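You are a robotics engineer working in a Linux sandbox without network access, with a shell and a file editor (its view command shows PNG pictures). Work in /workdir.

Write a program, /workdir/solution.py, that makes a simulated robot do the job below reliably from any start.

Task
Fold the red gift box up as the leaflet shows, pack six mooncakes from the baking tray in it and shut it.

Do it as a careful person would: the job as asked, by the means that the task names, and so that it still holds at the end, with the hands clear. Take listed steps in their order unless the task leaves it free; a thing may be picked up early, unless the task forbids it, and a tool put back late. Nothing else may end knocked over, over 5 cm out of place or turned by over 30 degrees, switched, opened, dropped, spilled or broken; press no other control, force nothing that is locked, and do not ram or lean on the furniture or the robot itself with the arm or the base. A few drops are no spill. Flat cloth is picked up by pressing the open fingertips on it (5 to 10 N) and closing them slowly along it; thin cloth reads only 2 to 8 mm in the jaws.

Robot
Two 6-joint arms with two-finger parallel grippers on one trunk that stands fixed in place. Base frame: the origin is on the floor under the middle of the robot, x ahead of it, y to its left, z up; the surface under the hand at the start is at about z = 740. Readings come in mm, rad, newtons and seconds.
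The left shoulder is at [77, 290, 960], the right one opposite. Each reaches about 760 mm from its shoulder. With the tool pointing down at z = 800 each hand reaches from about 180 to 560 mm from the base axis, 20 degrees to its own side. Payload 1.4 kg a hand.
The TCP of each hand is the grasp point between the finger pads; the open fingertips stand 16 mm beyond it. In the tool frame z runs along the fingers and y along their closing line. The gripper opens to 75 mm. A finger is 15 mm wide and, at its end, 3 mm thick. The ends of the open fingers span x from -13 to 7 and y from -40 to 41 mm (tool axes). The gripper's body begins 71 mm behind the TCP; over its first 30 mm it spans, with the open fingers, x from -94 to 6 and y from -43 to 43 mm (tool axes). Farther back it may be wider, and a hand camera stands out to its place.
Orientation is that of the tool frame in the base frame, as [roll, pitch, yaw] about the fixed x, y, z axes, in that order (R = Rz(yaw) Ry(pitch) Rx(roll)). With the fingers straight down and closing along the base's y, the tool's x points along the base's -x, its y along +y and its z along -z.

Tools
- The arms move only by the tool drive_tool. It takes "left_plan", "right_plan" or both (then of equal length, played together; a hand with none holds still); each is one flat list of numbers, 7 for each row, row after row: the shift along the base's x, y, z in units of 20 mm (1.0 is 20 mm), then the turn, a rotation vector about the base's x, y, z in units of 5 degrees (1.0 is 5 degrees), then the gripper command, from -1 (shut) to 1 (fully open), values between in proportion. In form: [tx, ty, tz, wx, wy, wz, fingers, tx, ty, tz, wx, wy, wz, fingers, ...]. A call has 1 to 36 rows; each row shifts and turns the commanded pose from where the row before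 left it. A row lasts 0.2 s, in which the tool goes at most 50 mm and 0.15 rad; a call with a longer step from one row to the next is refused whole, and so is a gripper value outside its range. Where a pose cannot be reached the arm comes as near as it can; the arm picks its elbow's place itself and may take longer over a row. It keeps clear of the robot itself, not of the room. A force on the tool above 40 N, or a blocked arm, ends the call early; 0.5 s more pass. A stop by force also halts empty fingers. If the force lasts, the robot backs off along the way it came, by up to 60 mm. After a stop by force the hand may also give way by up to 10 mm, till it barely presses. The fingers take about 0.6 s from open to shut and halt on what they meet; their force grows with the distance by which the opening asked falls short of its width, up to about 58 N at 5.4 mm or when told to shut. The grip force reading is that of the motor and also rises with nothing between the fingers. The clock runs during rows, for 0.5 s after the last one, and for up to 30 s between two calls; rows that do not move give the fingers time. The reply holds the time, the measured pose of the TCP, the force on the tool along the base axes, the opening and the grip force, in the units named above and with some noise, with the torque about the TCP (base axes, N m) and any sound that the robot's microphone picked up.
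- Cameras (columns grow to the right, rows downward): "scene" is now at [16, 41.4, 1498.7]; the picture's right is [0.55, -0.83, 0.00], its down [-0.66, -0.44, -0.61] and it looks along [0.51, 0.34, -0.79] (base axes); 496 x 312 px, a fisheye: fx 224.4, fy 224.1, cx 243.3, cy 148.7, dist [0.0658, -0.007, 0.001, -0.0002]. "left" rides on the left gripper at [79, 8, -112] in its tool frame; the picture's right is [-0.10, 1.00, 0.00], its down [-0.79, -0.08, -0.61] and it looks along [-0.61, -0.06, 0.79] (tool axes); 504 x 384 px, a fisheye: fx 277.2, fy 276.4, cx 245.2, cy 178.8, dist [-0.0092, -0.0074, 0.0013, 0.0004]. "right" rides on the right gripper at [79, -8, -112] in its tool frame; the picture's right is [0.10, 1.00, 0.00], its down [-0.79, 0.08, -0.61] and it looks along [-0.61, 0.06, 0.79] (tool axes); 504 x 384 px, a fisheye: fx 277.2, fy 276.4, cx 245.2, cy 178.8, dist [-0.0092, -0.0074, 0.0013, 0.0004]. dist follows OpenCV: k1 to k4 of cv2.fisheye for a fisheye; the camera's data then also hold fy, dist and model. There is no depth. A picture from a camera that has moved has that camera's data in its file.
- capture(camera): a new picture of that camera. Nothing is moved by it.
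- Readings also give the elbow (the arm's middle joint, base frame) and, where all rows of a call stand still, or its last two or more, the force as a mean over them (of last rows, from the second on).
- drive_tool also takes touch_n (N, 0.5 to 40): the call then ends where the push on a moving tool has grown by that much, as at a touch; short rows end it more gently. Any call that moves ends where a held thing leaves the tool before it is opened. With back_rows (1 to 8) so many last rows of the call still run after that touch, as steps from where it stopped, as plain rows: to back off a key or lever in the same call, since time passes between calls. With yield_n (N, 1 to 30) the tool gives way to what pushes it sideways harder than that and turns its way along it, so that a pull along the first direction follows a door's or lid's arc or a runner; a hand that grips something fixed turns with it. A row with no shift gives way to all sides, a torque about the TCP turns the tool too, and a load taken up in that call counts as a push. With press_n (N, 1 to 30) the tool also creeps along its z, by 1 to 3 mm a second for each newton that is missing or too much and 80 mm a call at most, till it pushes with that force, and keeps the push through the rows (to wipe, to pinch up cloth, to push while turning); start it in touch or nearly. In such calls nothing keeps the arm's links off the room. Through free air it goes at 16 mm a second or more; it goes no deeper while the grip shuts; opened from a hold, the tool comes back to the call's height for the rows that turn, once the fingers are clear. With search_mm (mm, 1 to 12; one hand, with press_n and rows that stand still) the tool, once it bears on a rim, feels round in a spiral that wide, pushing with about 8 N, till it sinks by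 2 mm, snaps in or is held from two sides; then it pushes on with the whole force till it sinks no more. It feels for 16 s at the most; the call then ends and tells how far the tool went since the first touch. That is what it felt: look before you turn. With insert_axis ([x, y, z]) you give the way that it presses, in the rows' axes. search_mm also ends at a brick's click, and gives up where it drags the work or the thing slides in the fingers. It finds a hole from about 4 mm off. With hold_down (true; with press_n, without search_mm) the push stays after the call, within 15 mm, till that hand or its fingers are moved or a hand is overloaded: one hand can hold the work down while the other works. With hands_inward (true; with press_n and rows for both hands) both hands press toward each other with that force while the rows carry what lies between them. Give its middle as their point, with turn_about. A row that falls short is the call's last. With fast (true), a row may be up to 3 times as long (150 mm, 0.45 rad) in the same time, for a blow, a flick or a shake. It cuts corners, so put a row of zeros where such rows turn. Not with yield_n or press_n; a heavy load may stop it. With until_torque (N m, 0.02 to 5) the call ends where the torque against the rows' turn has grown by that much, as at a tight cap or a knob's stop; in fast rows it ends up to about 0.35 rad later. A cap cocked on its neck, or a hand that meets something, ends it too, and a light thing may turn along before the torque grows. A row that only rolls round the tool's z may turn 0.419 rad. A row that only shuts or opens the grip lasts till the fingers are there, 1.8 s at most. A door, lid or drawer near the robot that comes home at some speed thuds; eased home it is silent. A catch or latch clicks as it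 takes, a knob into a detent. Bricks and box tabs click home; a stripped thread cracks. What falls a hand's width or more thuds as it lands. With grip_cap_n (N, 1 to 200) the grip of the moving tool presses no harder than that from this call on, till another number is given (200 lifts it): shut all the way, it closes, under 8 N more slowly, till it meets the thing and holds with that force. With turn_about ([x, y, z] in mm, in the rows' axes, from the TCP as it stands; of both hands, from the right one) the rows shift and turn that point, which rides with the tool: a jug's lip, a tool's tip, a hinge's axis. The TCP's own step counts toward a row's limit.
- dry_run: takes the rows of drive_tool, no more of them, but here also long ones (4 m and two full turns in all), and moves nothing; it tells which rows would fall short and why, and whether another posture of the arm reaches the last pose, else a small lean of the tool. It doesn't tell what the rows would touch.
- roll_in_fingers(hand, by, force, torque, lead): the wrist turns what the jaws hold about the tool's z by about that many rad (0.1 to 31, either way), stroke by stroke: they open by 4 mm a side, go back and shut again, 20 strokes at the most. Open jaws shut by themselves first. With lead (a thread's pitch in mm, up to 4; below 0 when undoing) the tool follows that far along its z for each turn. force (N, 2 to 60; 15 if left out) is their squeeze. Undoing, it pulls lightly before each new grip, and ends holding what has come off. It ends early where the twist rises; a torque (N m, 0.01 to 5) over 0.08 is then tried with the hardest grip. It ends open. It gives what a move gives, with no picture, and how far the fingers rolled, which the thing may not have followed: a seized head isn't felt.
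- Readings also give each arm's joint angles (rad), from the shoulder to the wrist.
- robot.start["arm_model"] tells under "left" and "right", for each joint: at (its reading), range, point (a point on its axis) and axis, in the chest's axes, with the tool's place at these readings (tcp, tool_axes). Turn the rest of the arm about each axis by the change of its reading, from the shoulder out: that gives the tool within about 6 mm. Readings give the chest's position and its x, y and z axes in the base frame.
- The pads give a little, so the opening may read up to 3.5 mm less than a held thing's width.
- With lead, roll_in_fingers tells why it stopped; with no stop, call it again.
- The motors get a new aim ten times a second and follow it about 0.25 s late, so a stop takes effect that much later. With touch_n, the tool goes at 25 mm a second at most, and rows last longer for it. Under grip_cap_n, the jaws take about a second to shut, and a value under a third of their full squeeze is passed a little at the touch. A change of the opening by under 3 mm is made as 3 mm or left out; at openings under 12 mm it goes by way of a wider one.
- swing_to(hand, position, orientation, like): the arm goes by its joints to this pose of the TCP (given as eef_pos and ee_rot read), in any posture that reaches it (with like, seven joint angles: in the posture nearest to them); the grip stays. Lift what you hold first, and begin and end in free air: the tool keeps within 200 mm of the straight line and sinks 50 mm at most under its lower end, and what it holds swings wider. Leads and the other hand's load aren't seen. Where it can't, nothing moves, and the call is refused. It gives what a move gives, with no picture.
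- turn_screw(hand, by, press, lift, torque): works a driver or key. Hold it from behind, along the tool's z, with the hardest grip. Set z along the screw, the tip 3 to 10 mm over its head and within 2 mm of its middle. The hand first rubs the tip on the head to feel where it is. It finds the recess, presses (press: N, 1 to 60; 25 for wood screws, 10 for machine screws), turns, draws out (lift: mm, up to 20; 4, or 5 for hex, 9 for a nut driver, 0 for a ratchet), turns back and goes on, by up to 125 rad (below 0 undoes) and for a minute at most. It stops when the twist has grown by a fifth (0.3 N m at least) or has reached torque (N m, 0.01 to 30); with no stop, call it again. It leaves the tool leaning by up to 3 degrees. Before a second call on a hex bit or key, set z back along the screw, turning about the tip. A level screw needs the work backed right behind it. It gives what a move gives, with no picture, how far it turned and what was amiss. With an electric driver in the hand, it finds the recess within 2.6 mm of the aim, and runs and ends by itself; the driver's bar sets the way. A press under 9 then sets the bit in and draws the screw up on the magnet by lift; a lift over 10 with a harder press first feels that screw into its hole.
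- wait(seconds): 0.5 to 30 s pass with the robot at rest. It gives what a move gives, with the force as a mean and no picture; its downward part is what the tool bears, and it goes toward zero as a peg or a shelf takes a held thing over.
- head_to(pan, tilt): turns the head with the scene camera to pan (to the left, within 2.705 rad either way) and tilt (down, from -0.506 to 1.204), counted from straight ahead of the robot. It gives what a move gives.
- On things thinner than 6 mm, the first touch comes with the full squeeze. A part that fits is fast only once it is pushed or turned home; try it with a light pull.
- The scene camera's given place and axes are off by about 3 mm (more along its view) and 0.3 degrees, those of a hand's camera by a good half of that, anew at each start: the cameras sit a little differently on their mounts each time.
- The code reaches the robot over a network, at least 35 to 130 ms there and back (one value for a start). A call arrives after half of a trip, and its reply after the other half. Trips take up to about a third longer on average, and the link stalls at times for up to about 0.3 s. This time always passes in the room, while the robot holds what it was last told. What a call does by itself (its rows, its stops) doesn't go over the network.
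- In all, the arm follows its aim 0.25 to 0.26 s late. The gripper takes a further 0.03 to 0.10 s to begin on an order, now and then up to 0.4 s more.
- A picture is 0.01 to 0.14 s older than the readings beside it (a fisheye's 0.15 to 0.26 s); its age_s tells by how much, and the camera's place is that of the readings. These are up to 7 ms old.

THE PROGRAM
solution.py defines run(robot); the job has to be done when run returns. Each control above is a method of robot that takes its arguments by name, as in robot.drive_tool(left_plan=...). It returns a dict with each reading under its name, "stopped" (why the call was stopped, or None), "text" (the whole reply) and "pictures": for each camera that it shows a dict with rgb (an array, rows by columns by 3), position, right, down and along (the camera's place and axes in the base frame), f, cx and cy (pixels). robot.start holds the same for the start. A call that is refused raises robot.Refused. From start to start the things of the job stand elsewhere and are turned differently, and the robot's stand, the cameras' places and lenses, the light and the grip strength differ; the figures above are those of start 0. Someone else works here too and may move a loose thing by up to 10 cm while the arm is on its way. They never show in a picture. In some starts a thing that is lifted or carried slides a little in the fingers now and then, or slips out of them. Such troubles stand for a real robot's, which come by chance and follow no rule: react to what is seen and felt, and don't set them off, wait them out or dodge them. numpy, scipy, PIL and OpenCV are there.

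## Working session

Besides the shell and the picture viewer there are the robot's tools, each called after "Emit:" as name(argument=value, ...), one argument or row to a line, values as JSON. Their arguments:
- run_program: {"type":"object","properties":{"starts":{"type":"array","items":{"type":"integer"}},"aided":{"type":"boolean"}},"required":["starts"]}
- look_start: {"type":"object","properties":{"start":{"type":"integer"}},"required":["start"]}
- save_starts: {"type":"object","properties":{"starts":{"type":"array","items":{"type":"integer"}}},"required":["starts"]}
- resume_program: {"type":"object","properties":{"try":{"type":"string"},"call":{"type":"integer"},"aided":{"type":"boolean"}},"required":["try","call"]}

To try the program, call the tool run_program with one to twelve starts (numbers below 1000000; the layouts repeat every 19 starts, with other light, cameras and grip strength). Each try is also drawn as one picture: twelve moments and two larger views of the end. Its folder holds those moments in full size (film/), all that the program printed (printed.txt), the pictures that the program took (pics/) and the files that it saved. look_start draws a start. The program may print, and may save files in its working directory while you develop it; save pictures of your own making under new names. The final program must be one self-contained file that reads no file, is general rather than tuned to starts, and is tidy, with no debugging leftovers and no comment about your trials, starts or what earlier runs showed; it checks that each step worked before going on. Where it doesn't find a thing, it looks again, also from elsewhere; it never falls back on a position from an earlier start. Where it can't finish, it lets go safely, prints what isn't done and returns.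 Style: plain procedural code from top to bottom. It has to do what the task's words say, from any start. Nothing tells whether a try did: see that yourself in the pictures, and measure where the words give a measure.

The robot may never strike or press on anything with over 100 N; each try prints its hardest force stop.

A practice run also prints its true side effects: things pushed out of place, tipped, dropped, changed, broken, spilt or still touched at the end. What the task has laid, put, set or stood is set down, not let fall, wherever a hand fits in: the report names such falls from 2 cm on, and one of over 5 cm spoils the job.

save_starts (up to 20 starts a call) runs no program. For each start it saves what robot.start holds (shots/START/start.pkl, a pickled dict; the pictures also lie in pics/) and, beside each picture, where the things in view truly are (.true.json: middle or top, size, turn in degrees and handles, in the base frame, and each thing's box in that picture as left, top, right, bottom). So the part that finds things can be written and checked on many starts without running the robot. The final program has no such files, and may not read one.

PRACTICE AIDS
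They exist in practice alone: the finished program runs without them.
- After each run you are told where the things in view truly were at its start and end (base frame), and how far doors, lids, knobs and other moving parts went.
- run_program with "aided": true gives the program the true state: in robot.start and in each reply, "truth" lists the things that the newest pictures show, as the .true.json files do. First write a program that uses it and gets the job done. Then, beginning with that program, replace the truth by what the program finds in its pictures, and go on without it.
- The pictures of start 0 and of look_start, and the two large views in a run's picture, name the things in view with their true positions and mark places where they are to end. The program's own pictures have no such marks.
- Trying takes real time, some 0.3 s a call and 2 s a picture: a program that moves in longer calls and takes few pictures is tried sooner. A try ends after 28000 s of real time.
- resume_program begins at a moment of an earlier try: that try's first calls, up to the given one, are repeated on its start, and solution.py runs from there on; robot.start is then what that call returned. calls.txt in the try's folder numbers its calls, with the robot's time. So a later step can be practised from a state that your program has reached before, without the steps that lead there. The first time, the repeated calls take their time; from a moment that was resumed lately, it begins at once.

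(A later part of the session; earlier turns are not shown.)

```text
truly, parts that move: red gift box left side turns from 90 (shut) to 0 (open) degrees: 0 at the start, 0 to 144.2 on the way, 90.3 at the end; red gift box left front ear turns from 90 (shut) to 0 (open) degrees: -0 at the start, -22.7 to 153.5 on the way, 89.6 at the end; red gift box front wall turns from 90 (shut) to 0 (open) degrees: -0 at the start, -0 to 90.8 on the way, 89.5 at the end; red gift box left back ear turns from 90 (shut) to 0 (open) degrees: 0 at the start, -22.6 to 154.9 on the way, 89.6 at the end; red gift box wall top turns from 90 (shut) to 0 (open) degrees: -0 at the start, -0 to 98.6 on the way, 80.6 at the end; red gift box back wall turns from 90 (shut) to 0 (open) degrees: -0 at the start, -1.3 to 90.5 on the way, 89.5 at the end; red gift box inner wall turns from 90 (shut) to 0 (open) degrees: -0 at the start, -0 to 110.4 on the way, 98.5 at the end; red gift box right front ear turns from 90 (shut) to 0 (open) degrees: -0 at the start, -50 to 136 on the way, 89.9 at the end
Broken off while starting the right side: the arm cannot follow.
Broken off while starting the right side: the arm cannot follow.
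Broken off while packing mooncake 4: a stroke was cut short.
The box is folded, packed with six mooncakes and shut.

start 143: the program ran to its end; ended at 1611 s after 754 calls; force stops 1, the hardest at 40 N; side effects: none; picture: runs/126_start143/film.png
truly, at the start (base frame, mm): red gift box middle [348.0, 223.0, 741.0], turned -72.0 degrees; mooncake middle [584.0, 12.0, 756.0], turned -59.0 degrees; red gift box inside top [350.0, 223.0, 743.0], turned -72.0 degrees; mooncake middle [612.0, -165.0, 756.0], turned -144.0 degrees; mooncake middle [677.0, -118.0, 756.0], turned -127.0 degrees; mooncake middle [630.0, -53.0, 756.0], turned -93.0 degrees; mooncake middle [565.0, -100.0, 756.0], turned -110.0 degrees; mooncake middle [519.0, -35.0, 756.0], turned -76.0 degrees; red gift box right front ear middle [290.0, 71.0, 741.0], turned to -0.0 degrees (shut 90.0, open 0.0); red gift box right side middle [388.0, 103.0, 741.0], turned to 0.0 degrees (shut 90.0, open 0.0); red gift box front wall middle [252.0, 191.0, 741.0], turned to -0.0 degrees (shut 90.0, open 0.0); red gift box wall top middle [226.0, 182.0, 741.0], turned to -0.0 degrees (shut 90.0, open 0.0); red gift box inner wall middle [200.0, 174.0, 741.0], turned to -0.0 degrees (shut 90.0, open 0.0); red gift box right back ear middle [483.0, 134.0, 741.0], turned to 0.0 degrees (shut 90.0, open 0.0); red gift box back wall middle [444.0, 254.0, 741.0], turned to -0.0 degrees (shut 90.0, open 0.0); red gift box left front ear middle [212.0, 310.0, 741.0], turned to -0.0 degrees (shut 90.0, open 0.0)
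truly, at the end (base frame, mm): red gift box inside top [355.0, 132.0, 743.0], turned -46.0 degrees; gift box leaflet middle [318.0, 655.0, 873.0], turned -56.0 degrees; red gift box left side middle [283.0, 204.0, 766.0], turned to 89.9 degrees (shut 90.0, open 0.0); red gift box back wall middle [409.0, 185.0, 766.0], turned to 87.7 degrees (shut 90.0, open 0.0); red gift box lid middle [358.0, 136.0, 787.0], turned to 95.0 degrees (shut 90.0, open 0.0); red gift box wall top middle [300.0, 80.0, 791.0], turned to 80.6 degrees (shut 90.0, open 0.0); red gift box lid flap middle [306.0, 86.0, 764.0], turned to 84.7 degrees (shut 90.0, open 0.0); red gift box inner wall middle [303.0, 83.0, 768.0], turned to 98.4 degrees (shut 90.0, open 0.0); red gift box front wall middle [298.0, 78.0, 766.0], turned to 89.5 degrees (shut 90.0, open 0.0); red gift box right lid wing middle [421.0, 67.0, 769.0], turned to 101.9 degrees (shut 90.0, open 0.0); red gift box right side middle [424.0, 58.0, 766.0], turned to 90.0 degrees (shut 90.0, open 0.0)
truly, parts that move: red gift box right front ear turns from 90 (shut) to 0 (open) degrees: -0 at the start, -23.4 to 145.3 on the way, 89.6 at the end; red gift box right side turns from 90 (shut) to 0 (open) degrees: 0 at the start, 0 to 144.5 on the way, 90 at the end; red gift box front wall turns from 90 (shut) to 0 (open) degrees: -0 at the start, -0 to 90.8 on the way, 89.5 at the end; red gift box wall top turns from 90 (shut) to 0 (open) degrees: -0 at the start, -0 to 98.4 on the way, 80.6 at the end; red gift box inner wall turns from 90 (shut) to 0 (open) degrees: -0 at the start, -0 to 109.3 on the way, 98.4 at the end; red gift box right back ear turns from 90 (shut) to 0 (open) degrees: 0 at the start, -23.3 to 154.9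 on the way, 89.4 at the end; red gift box back wall turns from 90 (shut) to 0 (open) degrees: -0 at the start, -6.7 to 90.5 on the way, 87.7 at the end; red gift box left front ear turns from 90 (shut) to 0 (open) degrees: -0 at the start, -63.6 to 144.5 on the way, 89.6 at the end
Broken off while folding the right back ear in: a stroke was cut short.
Broken off while folding the right back ear in: a stroke was cut short.
Broken off while folding the right back ear in: a stroke was cut short.
Broken off while rolling the front wall over the ears: a panel has moved.
Broken off while rolling the front wall over the ears: a stroke was cut short.
Broken off while starting the right wing: a panel has moved.
Broken off while packing mooncake 4: the cake has moved.
The box is folded, packed with six mooncakes and shut.

start 144: the program ran to its end; ended at 1244 s after 626 calls; force stops 0; side effects: none; picture: runs/126_start144/film.png
truly, at the start (base frame, mm): red gift box middle [423.0, 166.0, 741.0], turned -74.0 degrees; mooncake middle [540.0, -126.0, 756.0], turned 161.0 degrees; red gift box inside top [424.0, 167.0, 743.0], turned -74.0 degrees; mooncake middle [460.0, -131.0, 756.0], turned 127.0 degrees; mooncake middle [380.0, -136.0, 756.0], turned 93.0 degrees; mooncake middle [385.0, -215.0, 756.0], turned 110.0 degrees; mooncake middle [545.0, -206.0, 756.0], turned 178.0 degrees; mooncake middle [465.0, -211.0, 756.0], turned 144.0 degrees; red gift box front wall middle [325.0, 139.0, 741.0], turned to -0.0 degrees (shut 90.0, open 0.0); red gift box wall top middle [298.0, 131.0, 741.0], turned to -0.0 degrees (shut 90.0, open 0.0); red gift box inner wall middle [272.0, 124.0, 741.0], turned to -0.0 degrees (shut 90.0, open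 0.0); red gift box right front ear middle [358.0, 17.0, 741.0], turned to -0.0 degrees (shut 90.0, open 0.0); red gift box right side middle [457.0, 45.0, 741.0], turned to 0.0 degrees (shut 90.0, open 0.0); baking tray middle [463.0, -171.0, 746.0], turned -87.0 degrees; red gift box left front ear middle [290.0, 260.0, 741.0], turned to -0.0 degrees (shut 90.0, open 0.0); red gift box left side middle [389.0, 288.0, 741.0], turned to 0.0 degrees (shut 90.0, open 0.0)
truly, at the end (base frame, mm): red gift box inside top [361.0, 122.0, 743.0], turned -48.0 degrees; red gift box left side middle [292.0, 196.0, 766.0], turned to 90.3 degrees (shut 90.0, open 0.0); baking tray middle [463.0, -171.0, 746.0], turned -87.0 degrees; red gift box back wall middle [417.0, 173.0, 766.0], turned to 87.6 degrees (shut 90.0, open 0.0); red gift box lid middle [365.0, 126.0, 787.0], turned to 95.0 degrees (shut 90.0, open 0.0); red gift box wall top middle [305.0, 72.0, 791.0], turned to 82.3 degrees (shut 90.0, open 0.0); red gift box lid flap middle [311.0, 77.0, 764.0], turned to 84.7 degrees (shut 90.0, open 0.0); red gift box inner wall middle [308.0, 74.0, 767.0], turned to 96.8 degrees (shut 90.0, open 0.0); red gift box front wall middle [302.0, 70.0, 766.0], turned to 89.5 degrees (shut 90.0, open 0.0); yellow t-shirt middle [666.0, -362.0, 752.0], its own corners (two of the hem, then the upper outer ends) [[541.0, -291.0, 742.0], [554.0, -288.0, 752.0], [642.0, -372.0, 756.0], [647.0, -388.0, 745.0]], the middle of its top edge [568.0, -433.0, 749.0], 25% lying open; red gift box right lid wing middle [426.0, 54.0, 769.0], turned to 101.0 degrees (shut 90.0, open 0.0); red gift box right side middle [427.0, 45.0, 766.0], turned to 89.9 degrees (shut 90.0, open 0.0)
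truly, parts that move: red gift box front wall turns from 90 (shut) to 0 (open) degrees: -0 at the start, -0 to 90.9 on the way, 89.5 at the end; red gift box wall top turns from 90 (shut) to 0 (open) degrees: -0 at the start, -0 to 98 on the way, 82.3 at the end; red gift box inner wall turns from 90 (shut) to 0 (open) degrees: -0 at the start, -0 to 109.3 on the way, 96.8 at the end; red gift box right front ear turns from 90 (shut) to 0 (open) degrees: -0 at the start, -33.2 to 140.9 on the way, 89.6 at the end; red gift box right side turns from 90 (shut) to 0 (open) degrees: 0 at the start, 0 to 147.9 on the way, 89.9 at the end; red gift box left front ear turns from 90 (shut) to 0 (open) degrees: -0 at the start, -24.7 to 148.5 on the way, 89.6 at the end; red gift box left side turns from 90 (shut) to 0 (open) degrees: 0 at the start, 0 to 145 on the way, 90.3 at the end; red gift box left back ear turns from 90 (shut) to 0 (open) degrees: 0 at the start, -24.7 to 149.3 on the way, 89.5 at the end
The box is folded, packed with six mooncakes and shut.

start 145: the program ran to its end; ended at 1471 s after 734 calls; force stops 0; side effects: none; picture: runs/126_start145/film.png
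truly, at the start (base frame, mm): red gift box middle [353.0, 246.0, 741.0], turned -50.0 degrees; mooncake middle [661.0, 79.0, 756.0], turned -141.0 degrees; red gift box inside top [354.0, 247.0, 743.0], turned -50.0 degrees; mooncake middle [548.0, 80.0, 756.0], turned 168.0 degrees; mooncake middle [491.0, 24.0, 756.0], turned 134.0 degrees; mooncake middle [547.0, -33.0, 756.0], turned 151.0 degrees; mooncake middle [604.0, 23.0, 756.0], turned -175.0 degrees; mooncake middle [605.0, 136.0, 756.0], turned -158.0 degrees; red gift box front wall middle [276.0, 180.0, 741.0], turned to -0.0 degrees (shut 90.0, open 0.0); red gift box left side middle [271.0, 342.0, 741.0], turned to 0.0 degrees (shut 90.0, open 0.0); red gift box wall top middle [255.0, 162.0, 741.0], turned to -0.0 degrees (shut 90.0, open 0.0); red gift box left front ear middle [193.0, 275.0, 741.0], turned to -0.0 degrees (shut 90.0, open 0.0); red gift box back wall middle [430.0, 312.0, 741.0], turned to -0.0 degrees (shut 90.0, open 0.0); red gift box inner wall middle [234.0, 144.0, 741.0], turned to -0.0 degrees (shut 90.0, open 0.0); red gift box left back ear middle [348.0, 407.0, 741.0], turned to 0.0 degrees (shut 90.0, open 0.0); red gift box right side middle [435.0, 150.0, 741.0], turned to 0.0 degrees (shut 90.0, open 0.0)
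truly, at the end (base frame, mm): red gift box inside top [353.0, 125.0, 743.0], turned -47.0 degrees; red gift box left side middle [282.0, 197.0, 766.0], turned to 91.6 degrees (shut 90.0, open 0.0); red gift box back wall middle [408.0, 177.0, 766.0], turned to 87.7 degrees (shut 90.0, open 0.0); red gift box lid middle [357.0, 129.0, 787.0], turned to 95.0 degrees (shut 90.0, open 0.0); gift box leaflet middle [363.0, 757.0, 873.0], turned -33.0 degrees; red gift box wall top middle [298.0, 74.0, 791.0], turned to 87.8 degrees (shut 90.0, open 0.0); red gift box lid flap middle [304.0, 79.0, 764.0], turned to 84.7 degrees (shut 90.0, open 0.0); red gift box inner wall middle [301.0, 76.0, 767.0], turned to 91.3 degrees (shut 90.0, open 0.0); red gift box front wall middle [296.0, 71.0, 766.0], turned to 89.4 degrees (shut 90.0, open 0.0); red gift box right lid wing middle [419.0, 60.0, 769.0], turned to 102.7 degrees (shut 90.0, open 0.0); red gift box right side middle [421.0, 50.0, 766.0], turned to 90.5 degrees (shut 90.0, open 0.0)
truly, parts that move: red gift box front wall turns from 90 (shut) to 0 (open) degrees: -0 at the start, -0 to 90.7 on the way, 89.4 at the end; red gift box left side turns from 90 (shut) to 0 (open) degrees: 0 at the start, 0 to 157.7 on the way, 91.6 at the end; red gift box wall top turns from 90 (shut) to 0 (open) degrees: -0 at the start, -0 to 98.5 on the way, 87.8 at the end; red gift box left front ear turns from 90 (shut) to 0 (open) degrees: -0 at the start, -68.4 to 148 on the way, 89.6 at the end; red gift box back wall turns from 90 (shut) to 0 (open) degrees: -0 at the start, -1.3 to 90.5 on the way, 87.7 at the end; red gift box inner wall turns from 90 (shut) to 0 (open) degrees: -0 at the start, -0 to 109.3 on the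 way, 91.3 at the end; red gift box left back ear turns from 90 (shut) to 0 (open) degrees: 0 at the start, -68.4 to 154.9 on the way, 89.5 at the end; red gift box right side turns from 90 (shut) to 0 (open) degrees: 0 at the start, 0 to 146.4 on the way, 90.5 at the end
Broken off while packing mooncake 3: the cake has moved.
Broken off while packing mooncake 5: a stroke was cut short.
The box is folded, packed with six mooncakes and shut.

start 146: the program ran to its end; ended at 1349 s after 646 calls; force stops 0; side effects: none; picture: runs/126_start146/film.png
truly, at the start (base frame, mm): red gift box middle [252.0, 163.0, 741.0], turned -54.0 degrees; mooncake middle [496.0, -74.0, 756.0], turned -81.0 degrees; red gift box inside top [254.0, 164.0, 743.0], turned -54.0 degrees; mooncake middle [443.0, -133.0, 756.0], turned -98.0 degrees; mooncake middle [503.0, -187.0, 756.0], turned -132.0 degrees; mooncake middle [383.0, -80.0, 756.0], turned -64.0 degrees; mooncake middle [556.0, -127.0, 756.0], turned -115.0 degrees; mooncake middle [437.0, -20.0, 756.0], turned -47.0 degrees; red gift box right side middle [326.0, 60.0, 741.0], turned to 0.0 degrees (shut 90.0, open 0.0); red gift box front wall middle [170.0, 104.0, 741.0], turned to -0.0 degrees (shut 90.0, open 0.0); red gift box right front ear middle [243.0, 1.0, 741.0], turned to -0.0 degrees (shut 90.0, open 0.0); red gift box wall top middle [148.0, 88.0, 741.0], turned to -0.0 degrees (shut 90.0, open 0.0); red gift box inner wall middle [125.0, 72.0, 741.0], turned to -0.0 degrees (shut 90.0, open 0.0); red gift box back wall middle [335.0, 222.0, 741.0], turned to -0.0 degrees (shut 90.0, open 0.0); red gift box right back ear middle [408.0, 119.0, 741.0], turned to 0.0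 degrees (shut 90.0, open 0.0); red gift box left side middle [179.0, 265.0, 741.0], turned to 0.0 degrees (shut 90.0, open 0.0)
truly, at the end (base frame, mm): red gift box inside top [342.0, 133.0, 743.0], turned -47.0 degrees; red gift box left lid wing middle [281.0, 203.0, 769.0], turned to 101.5 degrees (shut 90.0, open 0.0); red gift box left side middle [272.0, 206.0, 766.0], turned to 90.2 degrees (shut 90.0, open 0.0); gift box leaflet middle [282.0, 681.0, 873.0], turned -57.0 degrees; red gift box back wall middle [398.0, 185.0, 766.0], turned to 87.6 degrees (shut 90.0, open 0.0); red gift box lid middle [346.0, 136.0, 787.0], turned to 95.0 degrees (shut 90.0, open 0.0); baking tray middle [470.0, -104.0, 746.0], turned 48.0 degrees; red gift box wall top middle [287.0, 81.0, 791.0], turned to 82.2 degrees (shut 90.0, open 0.0); red gift box lid flap middle [294.0, 87.0, 764.0], turned to 84.7 degrees (shut 90.0, open 0.0); red gift box inner wall middle [290.0, 84.0, 767.0], turned to 96.9 degrees (shut 90.0, open 0.0); red gift box front wall middle [285.0, 79.0, 766.0], turned to 89.5 degrees (shut 90.0, open 0.0); red gift box right lid wing middle [410.0, 65.0, 768.0], turned to 93.3 degrees (shut 90.0, open 0.0); red gift box right side middle [411.0, 58.0, 766.0], turned to 89.7 degrees (shut 90.0, open 0.0)
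truly, parts that move: red gift box right side turns from 90 (shut) to 0 (open) degrees: 0 at the start, 0 to 145.5 on the way, 89.7 at the end; red gift box front wall turns from 90 (shut) to 0 (open) degrees: -0 at the start, -0 to 90.7 on the way, 89.5 at the end; red gift box right front ear turns from 90 (shut) to 0 (open) degrees: -0 at the start, -26.1 to 143.4 on the way, 89.6 at the end; red gift box wall top turns from 90 (shut) to 0 (open) degrees: -0 at the start, -0 to 97.8 on the way, 82.2 at the end; red gift box inner wall turns from 90 (shut) to 0 (open) degrees: -0 at the start, -0 to 108.3 on the way, 96.9 at the end; red gift box back wall turns from 90 (shut) to 0 (open) degrees: -0 at the start, -1.3 to 90.5 on the way, 87.6 at the end; red gift box right back ear turns from 90 (shut) to 0 (open) degrees: 0 at the start, -26 to 150.1 on the way, 89.4 at the end; red gift box left side turns from 90 (shut) to 0 (open) degrees: 0 at the start, 0 to 145.9 on the way, 90.2 at the end
Broken off while packing mooncake 5: the cake has moved.
The box is folded, packed with six mooncakes and shut.

start 147: the program ran to its end; ended at 1549 s after 754 calls; force stops 0; side effects: none; picture: runs/126_start147/film.png
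truly, at the start (base frame, mm): red gift box middle [370.0, 162.0, 741.0], turned -115.0 degrees; mooncake middle [307.0, -108.0, 756.0], turned 87.0 degrees; red gift box inside top [372.0, 161.0, 743.0], turned -115.0 degrees; mooncake middle [467.0, -116.0, 756.0], turned 155.0 degrees; mooncake middle [387.0, -112.0, 756.0], turned 121.0 degrees; mooncake middle [463.0, -196.0, 756.0], turned 172.0 degrees; mooncake middle [303.0, -188.0, 756.0], turned 104.0 degrees; mooncake middle [383.0, -192.0, 756.0], turned 138.0 degrees; red gift box right side middle [317.0, 47.0, 741.0], turned to 0.0 degrees (shut 90.0, open 0.0); red gift box right front ear middle [224.0, 91.0, 741.0], turned to -0.0 degrees (shut 90.0, open 0.0); red gift box front wall middle [278.0, 204.0, 741.0], turned to -0.0 degrees (shut 90.0, open 0.0); red gift box right back ear middle [408.0, 5.0, 741.0], turned to 0.0 degrees (shut 90.0, open 0.0); red gift box wall top middle [253.0, 216.0, 741.0], turned to -0.0 degrees (shut 90.0, open 0.0); red gift box back wall middle [462.0, 119.0, 741.0], turned to -0.0 degrees (shut 90.0, open 0.0); red gift box inner wall middle [228.0, 228.0, 741.0], turned to -0.0 degrees (shut 90.0, open 0.0); baking tray middle [385.0, -152.0, 746.0], turned -93.0 degrees
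truly, at the end (base frame, mm): red gift box inside top [354.0, 123.0, 743.0], turned -48.0 degrees; red gift box left side middle [285.0, 197.0, 766.0], turned to 90.8 degrees (shut 90.0, open 0.0); baking tray middle [385.0, -153.0, 746.0], turned -93.0 degrees; red gift box back wall middle [411.0, 174.0, 766.0], turned to 87.6 degrees (shut 90.0, open 0.0); yellow t-shirt middle [566.0, -361.0, 752.0], its own corners (two of the hem, then the upper outer ends) [[441.0, -290.0, 742.0], [454.0, -287.0, 752.0], [542.0, -372.0, 756.0], [547.0, -388.0, 745.0]], the middle of its top edge [468.0, -433.0, 749.0], 25% lying open; red gift box lid middle [358.0, 127.0, 787.0], turned to 95.0 degrees (shut 90.0, open 0.0); red gift box wall top middle [298.0, 73.0, 791.0], turned to 82.1 degrees (shut 90.0, open 0.0); red gift box lid flap middle [304.0, 79.0, 764.0], turned to 84.7 degrees (shut 90.0, open 0.0); red gift box inner wall middle [301.0, 75.0, 767.0], turned to 97.0 degrees (shut 90.0, open 0.0); red gift box front wall middle [296.0, 71.0, 766.0], turned to 89.5 degrees (shut 90.0, open 0.0); red gift box right lid wing middle [421.0, 54.0, 768.0], turned to 93.2 degrees (shut 90.0, open 0.0); red gift box right side middle [421.0, 46.0, 766.0], turned to 89.7 degrees (shut 90.0, open 0.0)
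truly, parts that move: red gift box right side turns from 90 (shut) to 0 (open) degrees: 0 at the start, 0 to 146 on the way, 89.7 at the end; red gift box right front ear turns from 90 (shut) to 0 (open) degrees: -0 at the start, -27.7 to 147.5 on the way, 89.6 at the end; red gift box front wall turns from 90 (shut) to 0 (open) degrees: -0 at the start, -0 to 90.6 on the way, 89.5 at the end; red gift box right back ear turns from 90 (shut) to 0 (open) degrees: 0 at the start, -12.5 to 151.6 on the way, 89.4 at the end; red gift box wall top turns from 90 (shut) to 0 (open) degrees: -0 at the start, -0 to 98.3 on the way, 82.1 at the end; red gift box back wall turns from 90 (shut) to 0 (open) degrees: -0 at the start, -1.3 to 90.5 on the way, 87.6 at the end; red gift box inner wall turns from 90 (shut) to 0 (open) degrees: -0 at the start, -0 to 109 on the way, 97 at the end; red gift box left front ear turns from 90 (shut) to 0 (open) degrees: -0 at the start, -53.7 to 152.3 on the way, 89.6 at the end
Broken off while packing mooncake 4: a stroke was cut short.
The box is folded, packed with six mooncakes and shut.

start 148: the program ran to its end; ended at 1515 s after 727 calls; force stops 0; side effects: none; picture: runs/126_start148/film.png
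truly, at the start (base frame, mm): red gift box middle [295.0, 119.0, 741.0], turned -39.0 degrees; mooncake middle [490.0, -47.0, 756.0], turned 32.0 degrees; red gift box inside top [296.0, 120.0, 743.0], turned -39.0 degrees; mooncake middle [508.0, -225.0, 756.0], turned 117.0 degrees; mooncake middle [423.0, -89.0, 756.0], turned 49.0 degrees; mooncake middle [465.0, -157.0, 756.0], turned 83.0 degrees; mooncake middle [576.0, -182.0, 756.0], turned 100.0 degrees; mooncake middle [533.0, -114.0, 756.0], turned 66.0 degrees; red gift box back wall middle [359.0, 197.0, 741.0], turned to -0.0 degrees (shut 90.0, open 0.0); red gift box right side middle [393.0, 39.0, 741.0], turned to 0.0 degrees (shut 90.0, open 0.0); red gift box front wall middle [231.0, 40.0, 741.0], turned to -0.0 degrees (shut 90.0, open 0.0); red gift box right back ear middle [456.0, 117.0, 741.0], turned to 0.0 degrees (shut 90.0, open 0.0); red gift box wall top middle [214.0, 18.0, 741.0], turned to -0.0 degrees (shut 90.0, open 0.0); red gift box left side middle [197.0, 198.0, 741.0], turned to 0.0 degrees (shut 90.0, open 0.0); red gift box right front ear middle [328.0, -40.0, 741.0], turned to -0.0 degrees (shut 90.0, open 0.0); red gift box inner wall middle [196.0, -3.0, 741.0], turned to -0.0 degrees (shut 90.0, open 0.0)
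truly, at the end (base frame, mm): red gift box inside top [358.0, 129.0, 743.0], turned -47.0 degrees; gift box leaflet middle [346.0, 659.0, 873.0], turned -42.0 degrees; red gift box left side middle [288.0, 202.0, 766.0], turned to 89.9 degrees (shut 90.0, open 0.0); red gift box back wall middle [414.0, 180.0, 766.0], turned to 88.6 degrees (shut 90.0, open 0.0); red gift box lid middle [361.0, 132.0, 787.0], turned to 94.0 degrees (shut 90.0, open 0.0); baking tray middle [499.0, -135.0, 746.0], turned -148.0 degrees; red gift box wall top middle [303.0, 78.0, 791.0], turned to 89.7 degrees (shut 90.0, open 0.0); red gift box lid flap middle [309.0, 83.0, 764.0], turned to 85.9 degrees (shut 90.0, open 0.0); red gift box front wall middle [301.0, 75.0, 766.0], turned to 89.4 degrees (shut 90.0, open 0.0); red gift box right lid wing middle [423.0, 62.0, 769.0], turned to 103.2 degrees (shut 90.0, open 0.0); red gift box right side middle [426.0, 53.0, 766.0], turned to 89.6 degrees (shut 90.0, open 0.0)
truly, parts that move: red gift box back wall turns from 90 (shut) to 0 (open) degrees: -0 at the start, -1.3 to 90.5 on the way, 88.6 at the end; red gift box right side turns from 90 (shut) to 0 (open) degrees: 0 at the start, 0 to 146.9 on the way, 89.6 at the end; red gift box front wall turns from 90 (shut) to 0 (open) degrees: -0 at the start, -0 to 90.8 on the way, 89.4 at the end; red gift box right back ear turns from 90 (shut) to 0 (open) degrees: 0 at the start, -28.7 to 149.2 on the way, 89.5 at the end; red gift box wall top turns from 90 (shut) to 0 (open) degrees: -0 at the start, -0 to 98.2 on the way, 89.7 at the end; red gift box left side turns from 90 (shut) to 0 (open) degrees: 0 at the start, 0 to 142.7 on the way, 89.9 at the end; red gift box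 right front ear turns from 90 (shut) to 0 (open) degrees: -0 at the start, -28.7 to 142 on the way, 89.6 at the end; red gift box inner wall turns from 90 (shut) to 0 (open) degrees: -0 at the start, -0 to 110.3 on the way, 89.5 at the end
Broken off while starting the right side: a panel has moved.
Broken off while packing mooncake 2: the cake has moved.
Broken off while packing mooncake 5: a stroke was cut short.
The box is folded, packed with six mooncakes and shut.
```

```bash
cd /workdir; cat tmp/mont.py | head -30; OMP_NUM_THREADS=1 python3 tmp/mont.py tmp/m126.png $(cd runs; ls -d 126_start*); tail -42 runs/126_start138/calls.txt | cut -c1-110
```

```text
import sys,glob,os,json,cv2,numpy as np
exec(open('/workdir/solution.py').read())
def crop(f,size=230,half=150):
    j=json.load(open(f[:-4]+'.json')); im=cv2.imread(f)
    v=SimpleNamespace(pose=pose(np.transpose([j['right'],j['down'],j['along']]),j['position']),dist=j['dist'],focal=np.array([j['f'],j['fy']]),centre=np.array([j['cx'],j['cy']]))
    g=np.stack(np.meshgrid(np.linspace(half,-half,size),np.linspace(half,-half,size),indexing='ij'),-1)
    p=project(v,np.dstack([g+(350,130),np.full(g.shape[:2],768)])).astype(np.float32)
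    o=cv2.remap(im,p[...,0],p[...,1],cv2.INTER_CUBIC)
    return np.clip(o*(200/np.percentile(o,99.5)),0,255).astype(np.uint8)
tiles=[]
for d in sys.argv[2:]:
    fs=sorted(glob.glob(f'/workdir/runs/{d}/pics/*_scene.png'),key=lambda f:int(os.path.basename(f).split('_')[0]))
    def orange(f):
        c=crop(f).astype(float); b,g,r=np.moveaxis(c,2,0); return ((r-b>0.4*r+4)&((g-b)/(r-b+1e-3)>0.3)&(r>70)).sum()
    full=max(fs[-14:-2],key=orange)
    t=np.vstack([crop(full),crop(fs[-1])]); cv2.putText(t,d[-3:]+' #'+os.path.basename(full)[:3],(3,16),0,.5,(0,255,255),1); tiles.append(t)
while len(tiles)%6: tiles.append(0*tiles[0])
cv2.imwrite(sys.argv[1],np.vstack([np.hstack(tiles[i:i+6]) for i in range(0,len(tiles),6)]))
843 1934.6 s drive_tool
844 1934.7 s capture
845 1935.0 s dry_run
846 1937.0 s drive_tool
847 1938.6 s drive_tool
848 1940.2 s drive_tool
849 1941.9 s drive_tool
850 1943.3 s drive_tool
851 1944.7 s drive_tool
852 1945.5 s drive_tool
853 1946.3 s drive_tool
854 1952.7 s drive_tool
855 1952.8 s capture
856 1960.4 s drive_tool
857 1963.2 s drive_tool
858 1963.3 s capture
859 1995.0 s drive_tool
860 1995.1 s capture
861 1995.3 s capture
862 1995.6 s dry_run
863 1997.8 s drive_tool
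864 2002.2 s drive_tool
865 2006.2 s drive_tool
866 2006.3 s capture
867 2010.4 s drive_tool
868 2010.5 s capture
869 2017.8 s drive_tool
870 2017.9 s capture
871 2018.2 s dry_run
872 2020.2 s drive_tool
873 2021.6 s drive_tool
874 2023.0 s drive_tool
875 2024.4 s drive_tool
876 2025.8 s drive_tool
877 2027.4 s drive_tool
878 2028.4 s drive_tool
879 2029.4 s drive_tool
880 2032.7 s drive_tool
881 2032.8 s capture
882 2038.2 s drive_tool
883 2043.1 s drive_tool
884 2043.2 s capture
```

View /workdir/tmp/m126.png

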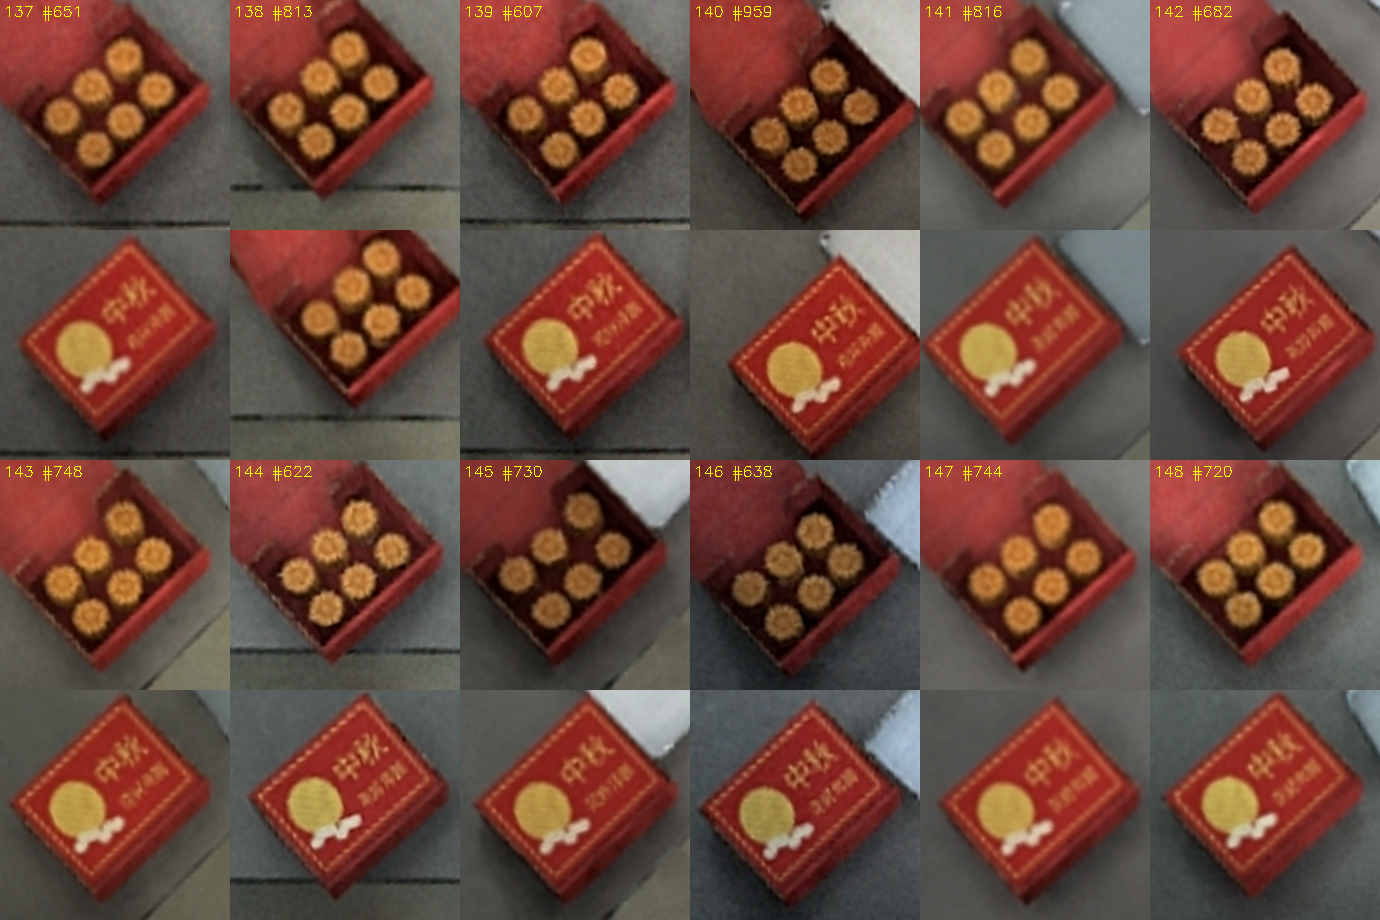

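```bash
cd /workdir; ls runs/126_start138/pics/*.png | sed 's/.*\///; s/.png//' | sort -n | tail -62 | tr '\n' ' '; echo; awk '$1>=672 && $1<=740 {printf "%s:%s:%s ", $1,$2,substr($4,1,3)}' runs/126_start138/calls.txt
```

```text
634_scene 636_left 647_right 650_scene 652_left 653_scene 664_right 667_scene 669_left 670_scene 681_right 684_scene 686_left 697_right 698_scene 701_scene 703_left 714_right 717_scene 719_left 730_right 733_scene 735_left 746_right 749_scene 751_left 762_right 765_scene 767_left 778_right 781_scene 783_left 794_right 797_scene 799_left 810_right 813_scene 815_left 826_right 829_scene 831_left 842_right 845_scene 847_right 852_right 854_scene 856_left 868_right 871_scene 873_right 878_right 880_scene 882_left 893_right 896_scene 898_left 899_scene 904_left 906_scene 908_left 919_right 922_scene 
672:1346.0:dri 673:1347.2:dri 674:1348.0:dri 675:1351.0:dri 676:1351.1:cap 677:1355.7:dri 678:1358.1:dri 679:1358.2:cap 680:1383.5:dri 681:1383.6:cap 682:1383.9:dry 683:1385.9:dri 684:1387.5:dri 685:1389.1:dri 686:1390.8:dri 687:1392.5:dri 688:1394.1:dri 689:1395.7:dri 690:1396.5:dri 691:1399.6:dri 692:1399.7:cap 693:1404.4:dri 694:1408.8:dri 695:1408.9:cap 696:1438.1:dri 697:1438.2:cap 698:1438.5:dry 699:1440.5:dri 700:1442.2:dri 701:1443.8:dri 702:1445.5:dri 703:1447.1:dri 704:1448.7:dri 705:1449.5:dri 706:1450.3:dri 707:1453.5:dri 708:1453.6:cap 709:1458.2:dri 710:1463.1:dri 711:1463.2:cap 712:1489.7:dri 713:1489.8:cap 714:1490.1:dry 715:1492.1:dri 716:1493.7:dri 717:1495.3:dri 718:1496.9:dri 719:1498.5:dri 720:1500.2:dri 721:1501.0:dri 722:1501.8:dri 723:1504.8:dri 724:1504.9:cap 725:1509.2:dri 726:1516.1:dri 727:1516.2:cap 728:1540.2:dri 729:1540.3:cap 730:1540.6:dry 731:1543.4:dri 732:1545.1:dri 733:1546.7:dri 734:1548.3:dri 735:1550.0:dri 736:1551.7:dri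 737:1552.7:dri 738:1553.5:dri 739:1556.5:dri 740:1556.6:cap 
```

View /workdir/runs/126_start138/film.png

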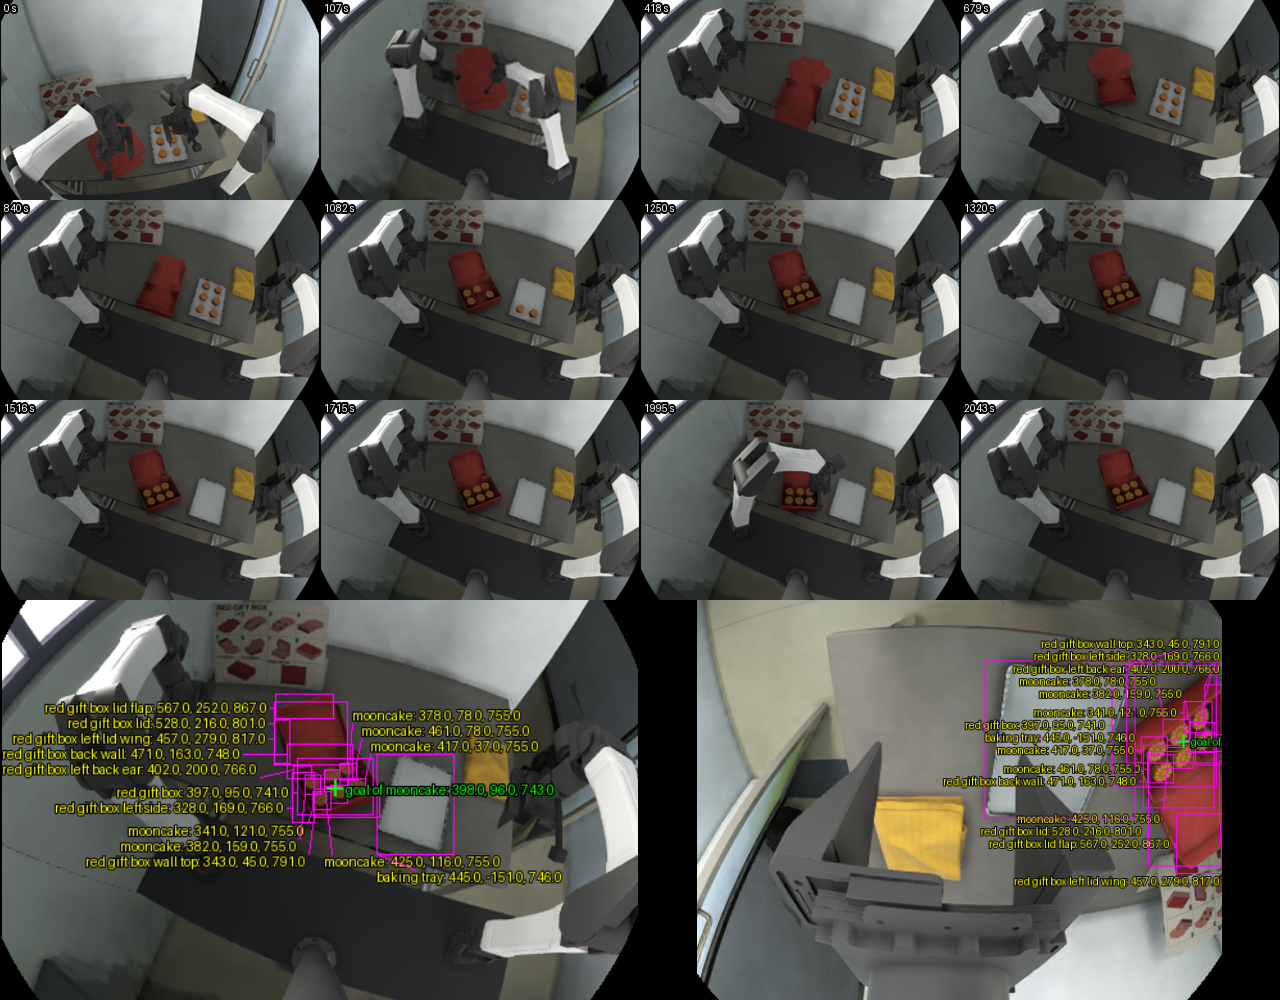

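```bash
cd /workdir; python3 - <<'EOF'
import cv2,numpy as np
fs='636_left 647_right 650_scene 652_left 664_right 799_left 810_right 893_right 896_scene'.split()
ims=[]
for f in fs:
    im=cv2.imread(f'runs/126_start138/pics/{f}.png')
    if 'scene' in f: im=cv2.resize(im[20:220,110:372],(504,384),interpolation=cv2.INTER_CUBIC)
    im=np.clip(im*1.35,0,255).astype(np.uint8); cv2.putText(im,f,(5,20),0,.7,(0,255,255),2); ims.append(im)
cv2.imwrite('tmp/a.png',np.vstack([np.hstack(ims[i:i+3]) for i in (0,3,6)]))
EOF
sed -n '/^PROPPED/,/^def pat_path/p' src/p6_strokes.py; sed -n '/^def plan_back/,/^# ---/p' src/p7_steps.py
```

```text
PROPPED = 67      # the lid's angle at which the back wall is propped and the flap is pushed in


def swing_path(v, start, rots):
    """Hook the flap, or the lid itself if that stands steep, and pull the back wall upright and the lid over.  A lid that
    has been folded before is pushed low down, or it would give way and put its wings on the back ears.
    The last two waypoints let go."""
    rots, (back, lid, flap) = iter(rots), start
    panel, rim = ("flap", (311, v)) if sum(start) < 125 and lid < 25 else ("lid", (270, v))

    def at(crease, angles, share=1, away=0, up=0, **more):
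        overlap = 16 if panel == "flap" else np.interp(angles[0] + angles[1], (100, 120), (28, 28 + 72 * (lid > 25)))
        rot, angles = next(rots), dict(zip(("back", "lid", "flap"), angles))
        tip, push = contact(crease, panel, angles, rim, -X, rot, overlap)
        cost = (np.maximum(overhang(rot, panel_at(panel, angles)[:3, 2]) + 3, 0) / (1.8 if angles["lid"] > 25 else 7)) ** 2
        return on_box(rot, TIP * Z, tip - away * unit(push * (1, 1, 0.2)) + up * Z, 0, share * push, angles=angles, cost=cost, **more)
    give = np.interp(lid, (0, 25, 26), (6, 16, 8))
    path = [at("back", start, 0, 14, up, speed=speed) for up, speed in ((70, 140), (35, 140), (0, 70))]
    path += [at("back", (back + t * (90 - back), lid + give * t, flap + 8 * t), t, speed=70, guessed=t > 0) for t in np.linspace(0, 1, 6)]
    path += [at("lid", (90, angle, flap + 8), speed=70, guessed=True) for angle in np.linspace(lid + give, handed_over(start), 3)[1:] if lid <= 25]
    return path + [at("lid", (90, handed_over(start) + 4, flap + 8), 0, up=up) for up in (22, 50)]


def handed_over(start):
    """The lid's angle at which one hand takes it from the other."""
    return max(34, start[1] + (8 if start[1] > 25 else 18))


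def tuck_path(v, rot, start):
    """Take the lid over with one finger on its top and the flap between the fingers, and lower it.  With the back wall
    propped, after the sixth waypoint, slide toward the hinge till the flap lies flat on the other finger's pad.  Lower
    the flap behind the front wall, let it go and press the lid home."""
    finger, now = np.sign(rot[0, 1]), bends()

    def at(lid, spot, lean, gap=75, flap=start[2], push=(0, 2), back=90, off=0, up=0, **more):
        angles, leaning = {"back": back, "lid": lid, "flap": flap}, turn(Y, -lean) @ rot
        frame = panel_at("lid", angles)
        return on_box(leaning, lowest_corner(leaning, finger * gap / 2) + up * Z, carry(frame, (spot, v, -off)), gap,
                      frame[:3, :3] @ (-push[0], 0, push[1]), angles=angles, **more)
    back, first = (now["back"], min(now["lid"], PROPPED - 6)) if now["back"] > 72 else (90, handed_over(start))
    path = [at(first, 243, 28, push=(0, 0), back=back, off=13, up=up, speed=speed) for up, speed in ((70, 140), (0, 70))]
    path += [at(lid, 243, lean, speed=60, guessed=True) for lid, lean in zip(np.linspace(first + back - 84, PROPPED, 4), (26, 18, 9, 0))]
    path += [at(PROPPED, spot, 0, 56, flap, (push, 1), speed=35) for spot, flap, push in ((242, 58, 1), (229, 80, 5), (218, 100, 9), (209, 113, 12))]
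    path[-1].then = flap_is_in
    path += [at(73, 209, 5, 56, 113, (10, 0.5), speed=50), at(80, 209, 10, 56, 113, (10, 1.5), speed=50, then=sink), at(83, 228, 6, 56, 98, speed=50)]
    path += [at(lid, 240, 4, 75, 92, (0, down), speed=50) for lid, down in ((85, 3), (90, 5), (90, 9))]
    path[-1].then = partial(keep_still, seconds=4)
    return path + [at(90, 240, 4, 75, 92, (0, 0), up=up, speed=60) for up in (0, 50)]


def flap_is_in(hand):
    """Push on if the hand has stuck short of the place where the flap lies flat on its finger; tell whether it is near
    there.  A finger that has slid over the flap takes the lid down instead."""
    goal, (along, _, inward) = S.goal[hand], (box_pose() @ panel_at("lid", S.goal[hand].angles))[:3, :3].T * [[-1], [1], [1]]
    for more in (2, 4):
        if tip_error(hand, goal) @ along < -5 and tip_error(hand, goal) @ inward < 11:
            go(hand, step_to(goal.tool, push=goal.push + more * along, speed=35))
    return bool(-12 < tip_error(hand, goal) @ along < 20 and tip_error(hand, goal) @ inward < 13)


def sink(hand):
    """Lower the hand till it is as low as it was sent."""
    goal = S.goal[hand]
    for _ in range(3):
        high = tip_error(hand, goal)[2]
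        if high > 2 and not go(hand, step_to(shifted(S.goal[hand].tool, -min(high, 10) * Z), push=goal.push, speed=40)):
            return False
    return bool(tip_error(hand, goal)[2] < 9)


def pat_path(v, rot):
def plan_back():
    course = np.linspace(bends()["back"], 90, 7)
    choices = [(6 * slip + (pitch / 20) ** 2 + (225 - u) / 15,
                partial(twist_path, "back", name + " wing", (u, s * 114), turn(Z, s * pitch) @ pointing(-s * Y, flip * Z), course, 3, 44, slip))
               for name, s in SIDES.items() for u in (205, 225) for pitch in range(-30, 31, 10) for flip in (1, -1) for slip in (0.25, 0.45, 0.65)]
    return plan(choices, with_children("back"), holds(15, (0, 0)) + clamps(8))


def plan_flap():
    grips = [(pitch, v) for pitch in range(-100, 101, 10) for v in ((-68, -30, 30, 68) if abs(pitch) < 40 else (68 * np.sign(pitch),))]
    return plan([(cost + abs(start - bends()["flap"]) / 15,
                  partial(twist_path, "flap", "flap", (288, v), turn(Z, pitch) @ pointing(-X, flip * Z), np.linspace(start, top, 5), hold, 70))
                 for cost, top, hold in ((0, 110, 1), (14, 102, 4), (45, 94, 12)) for start in (0, 25, 45) for pitch, v in grips for flip in (1, -1)],
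                ["back", "lid", "flap"])


# ---------------------------------------------------------------- moving the box to where the arms can work
```

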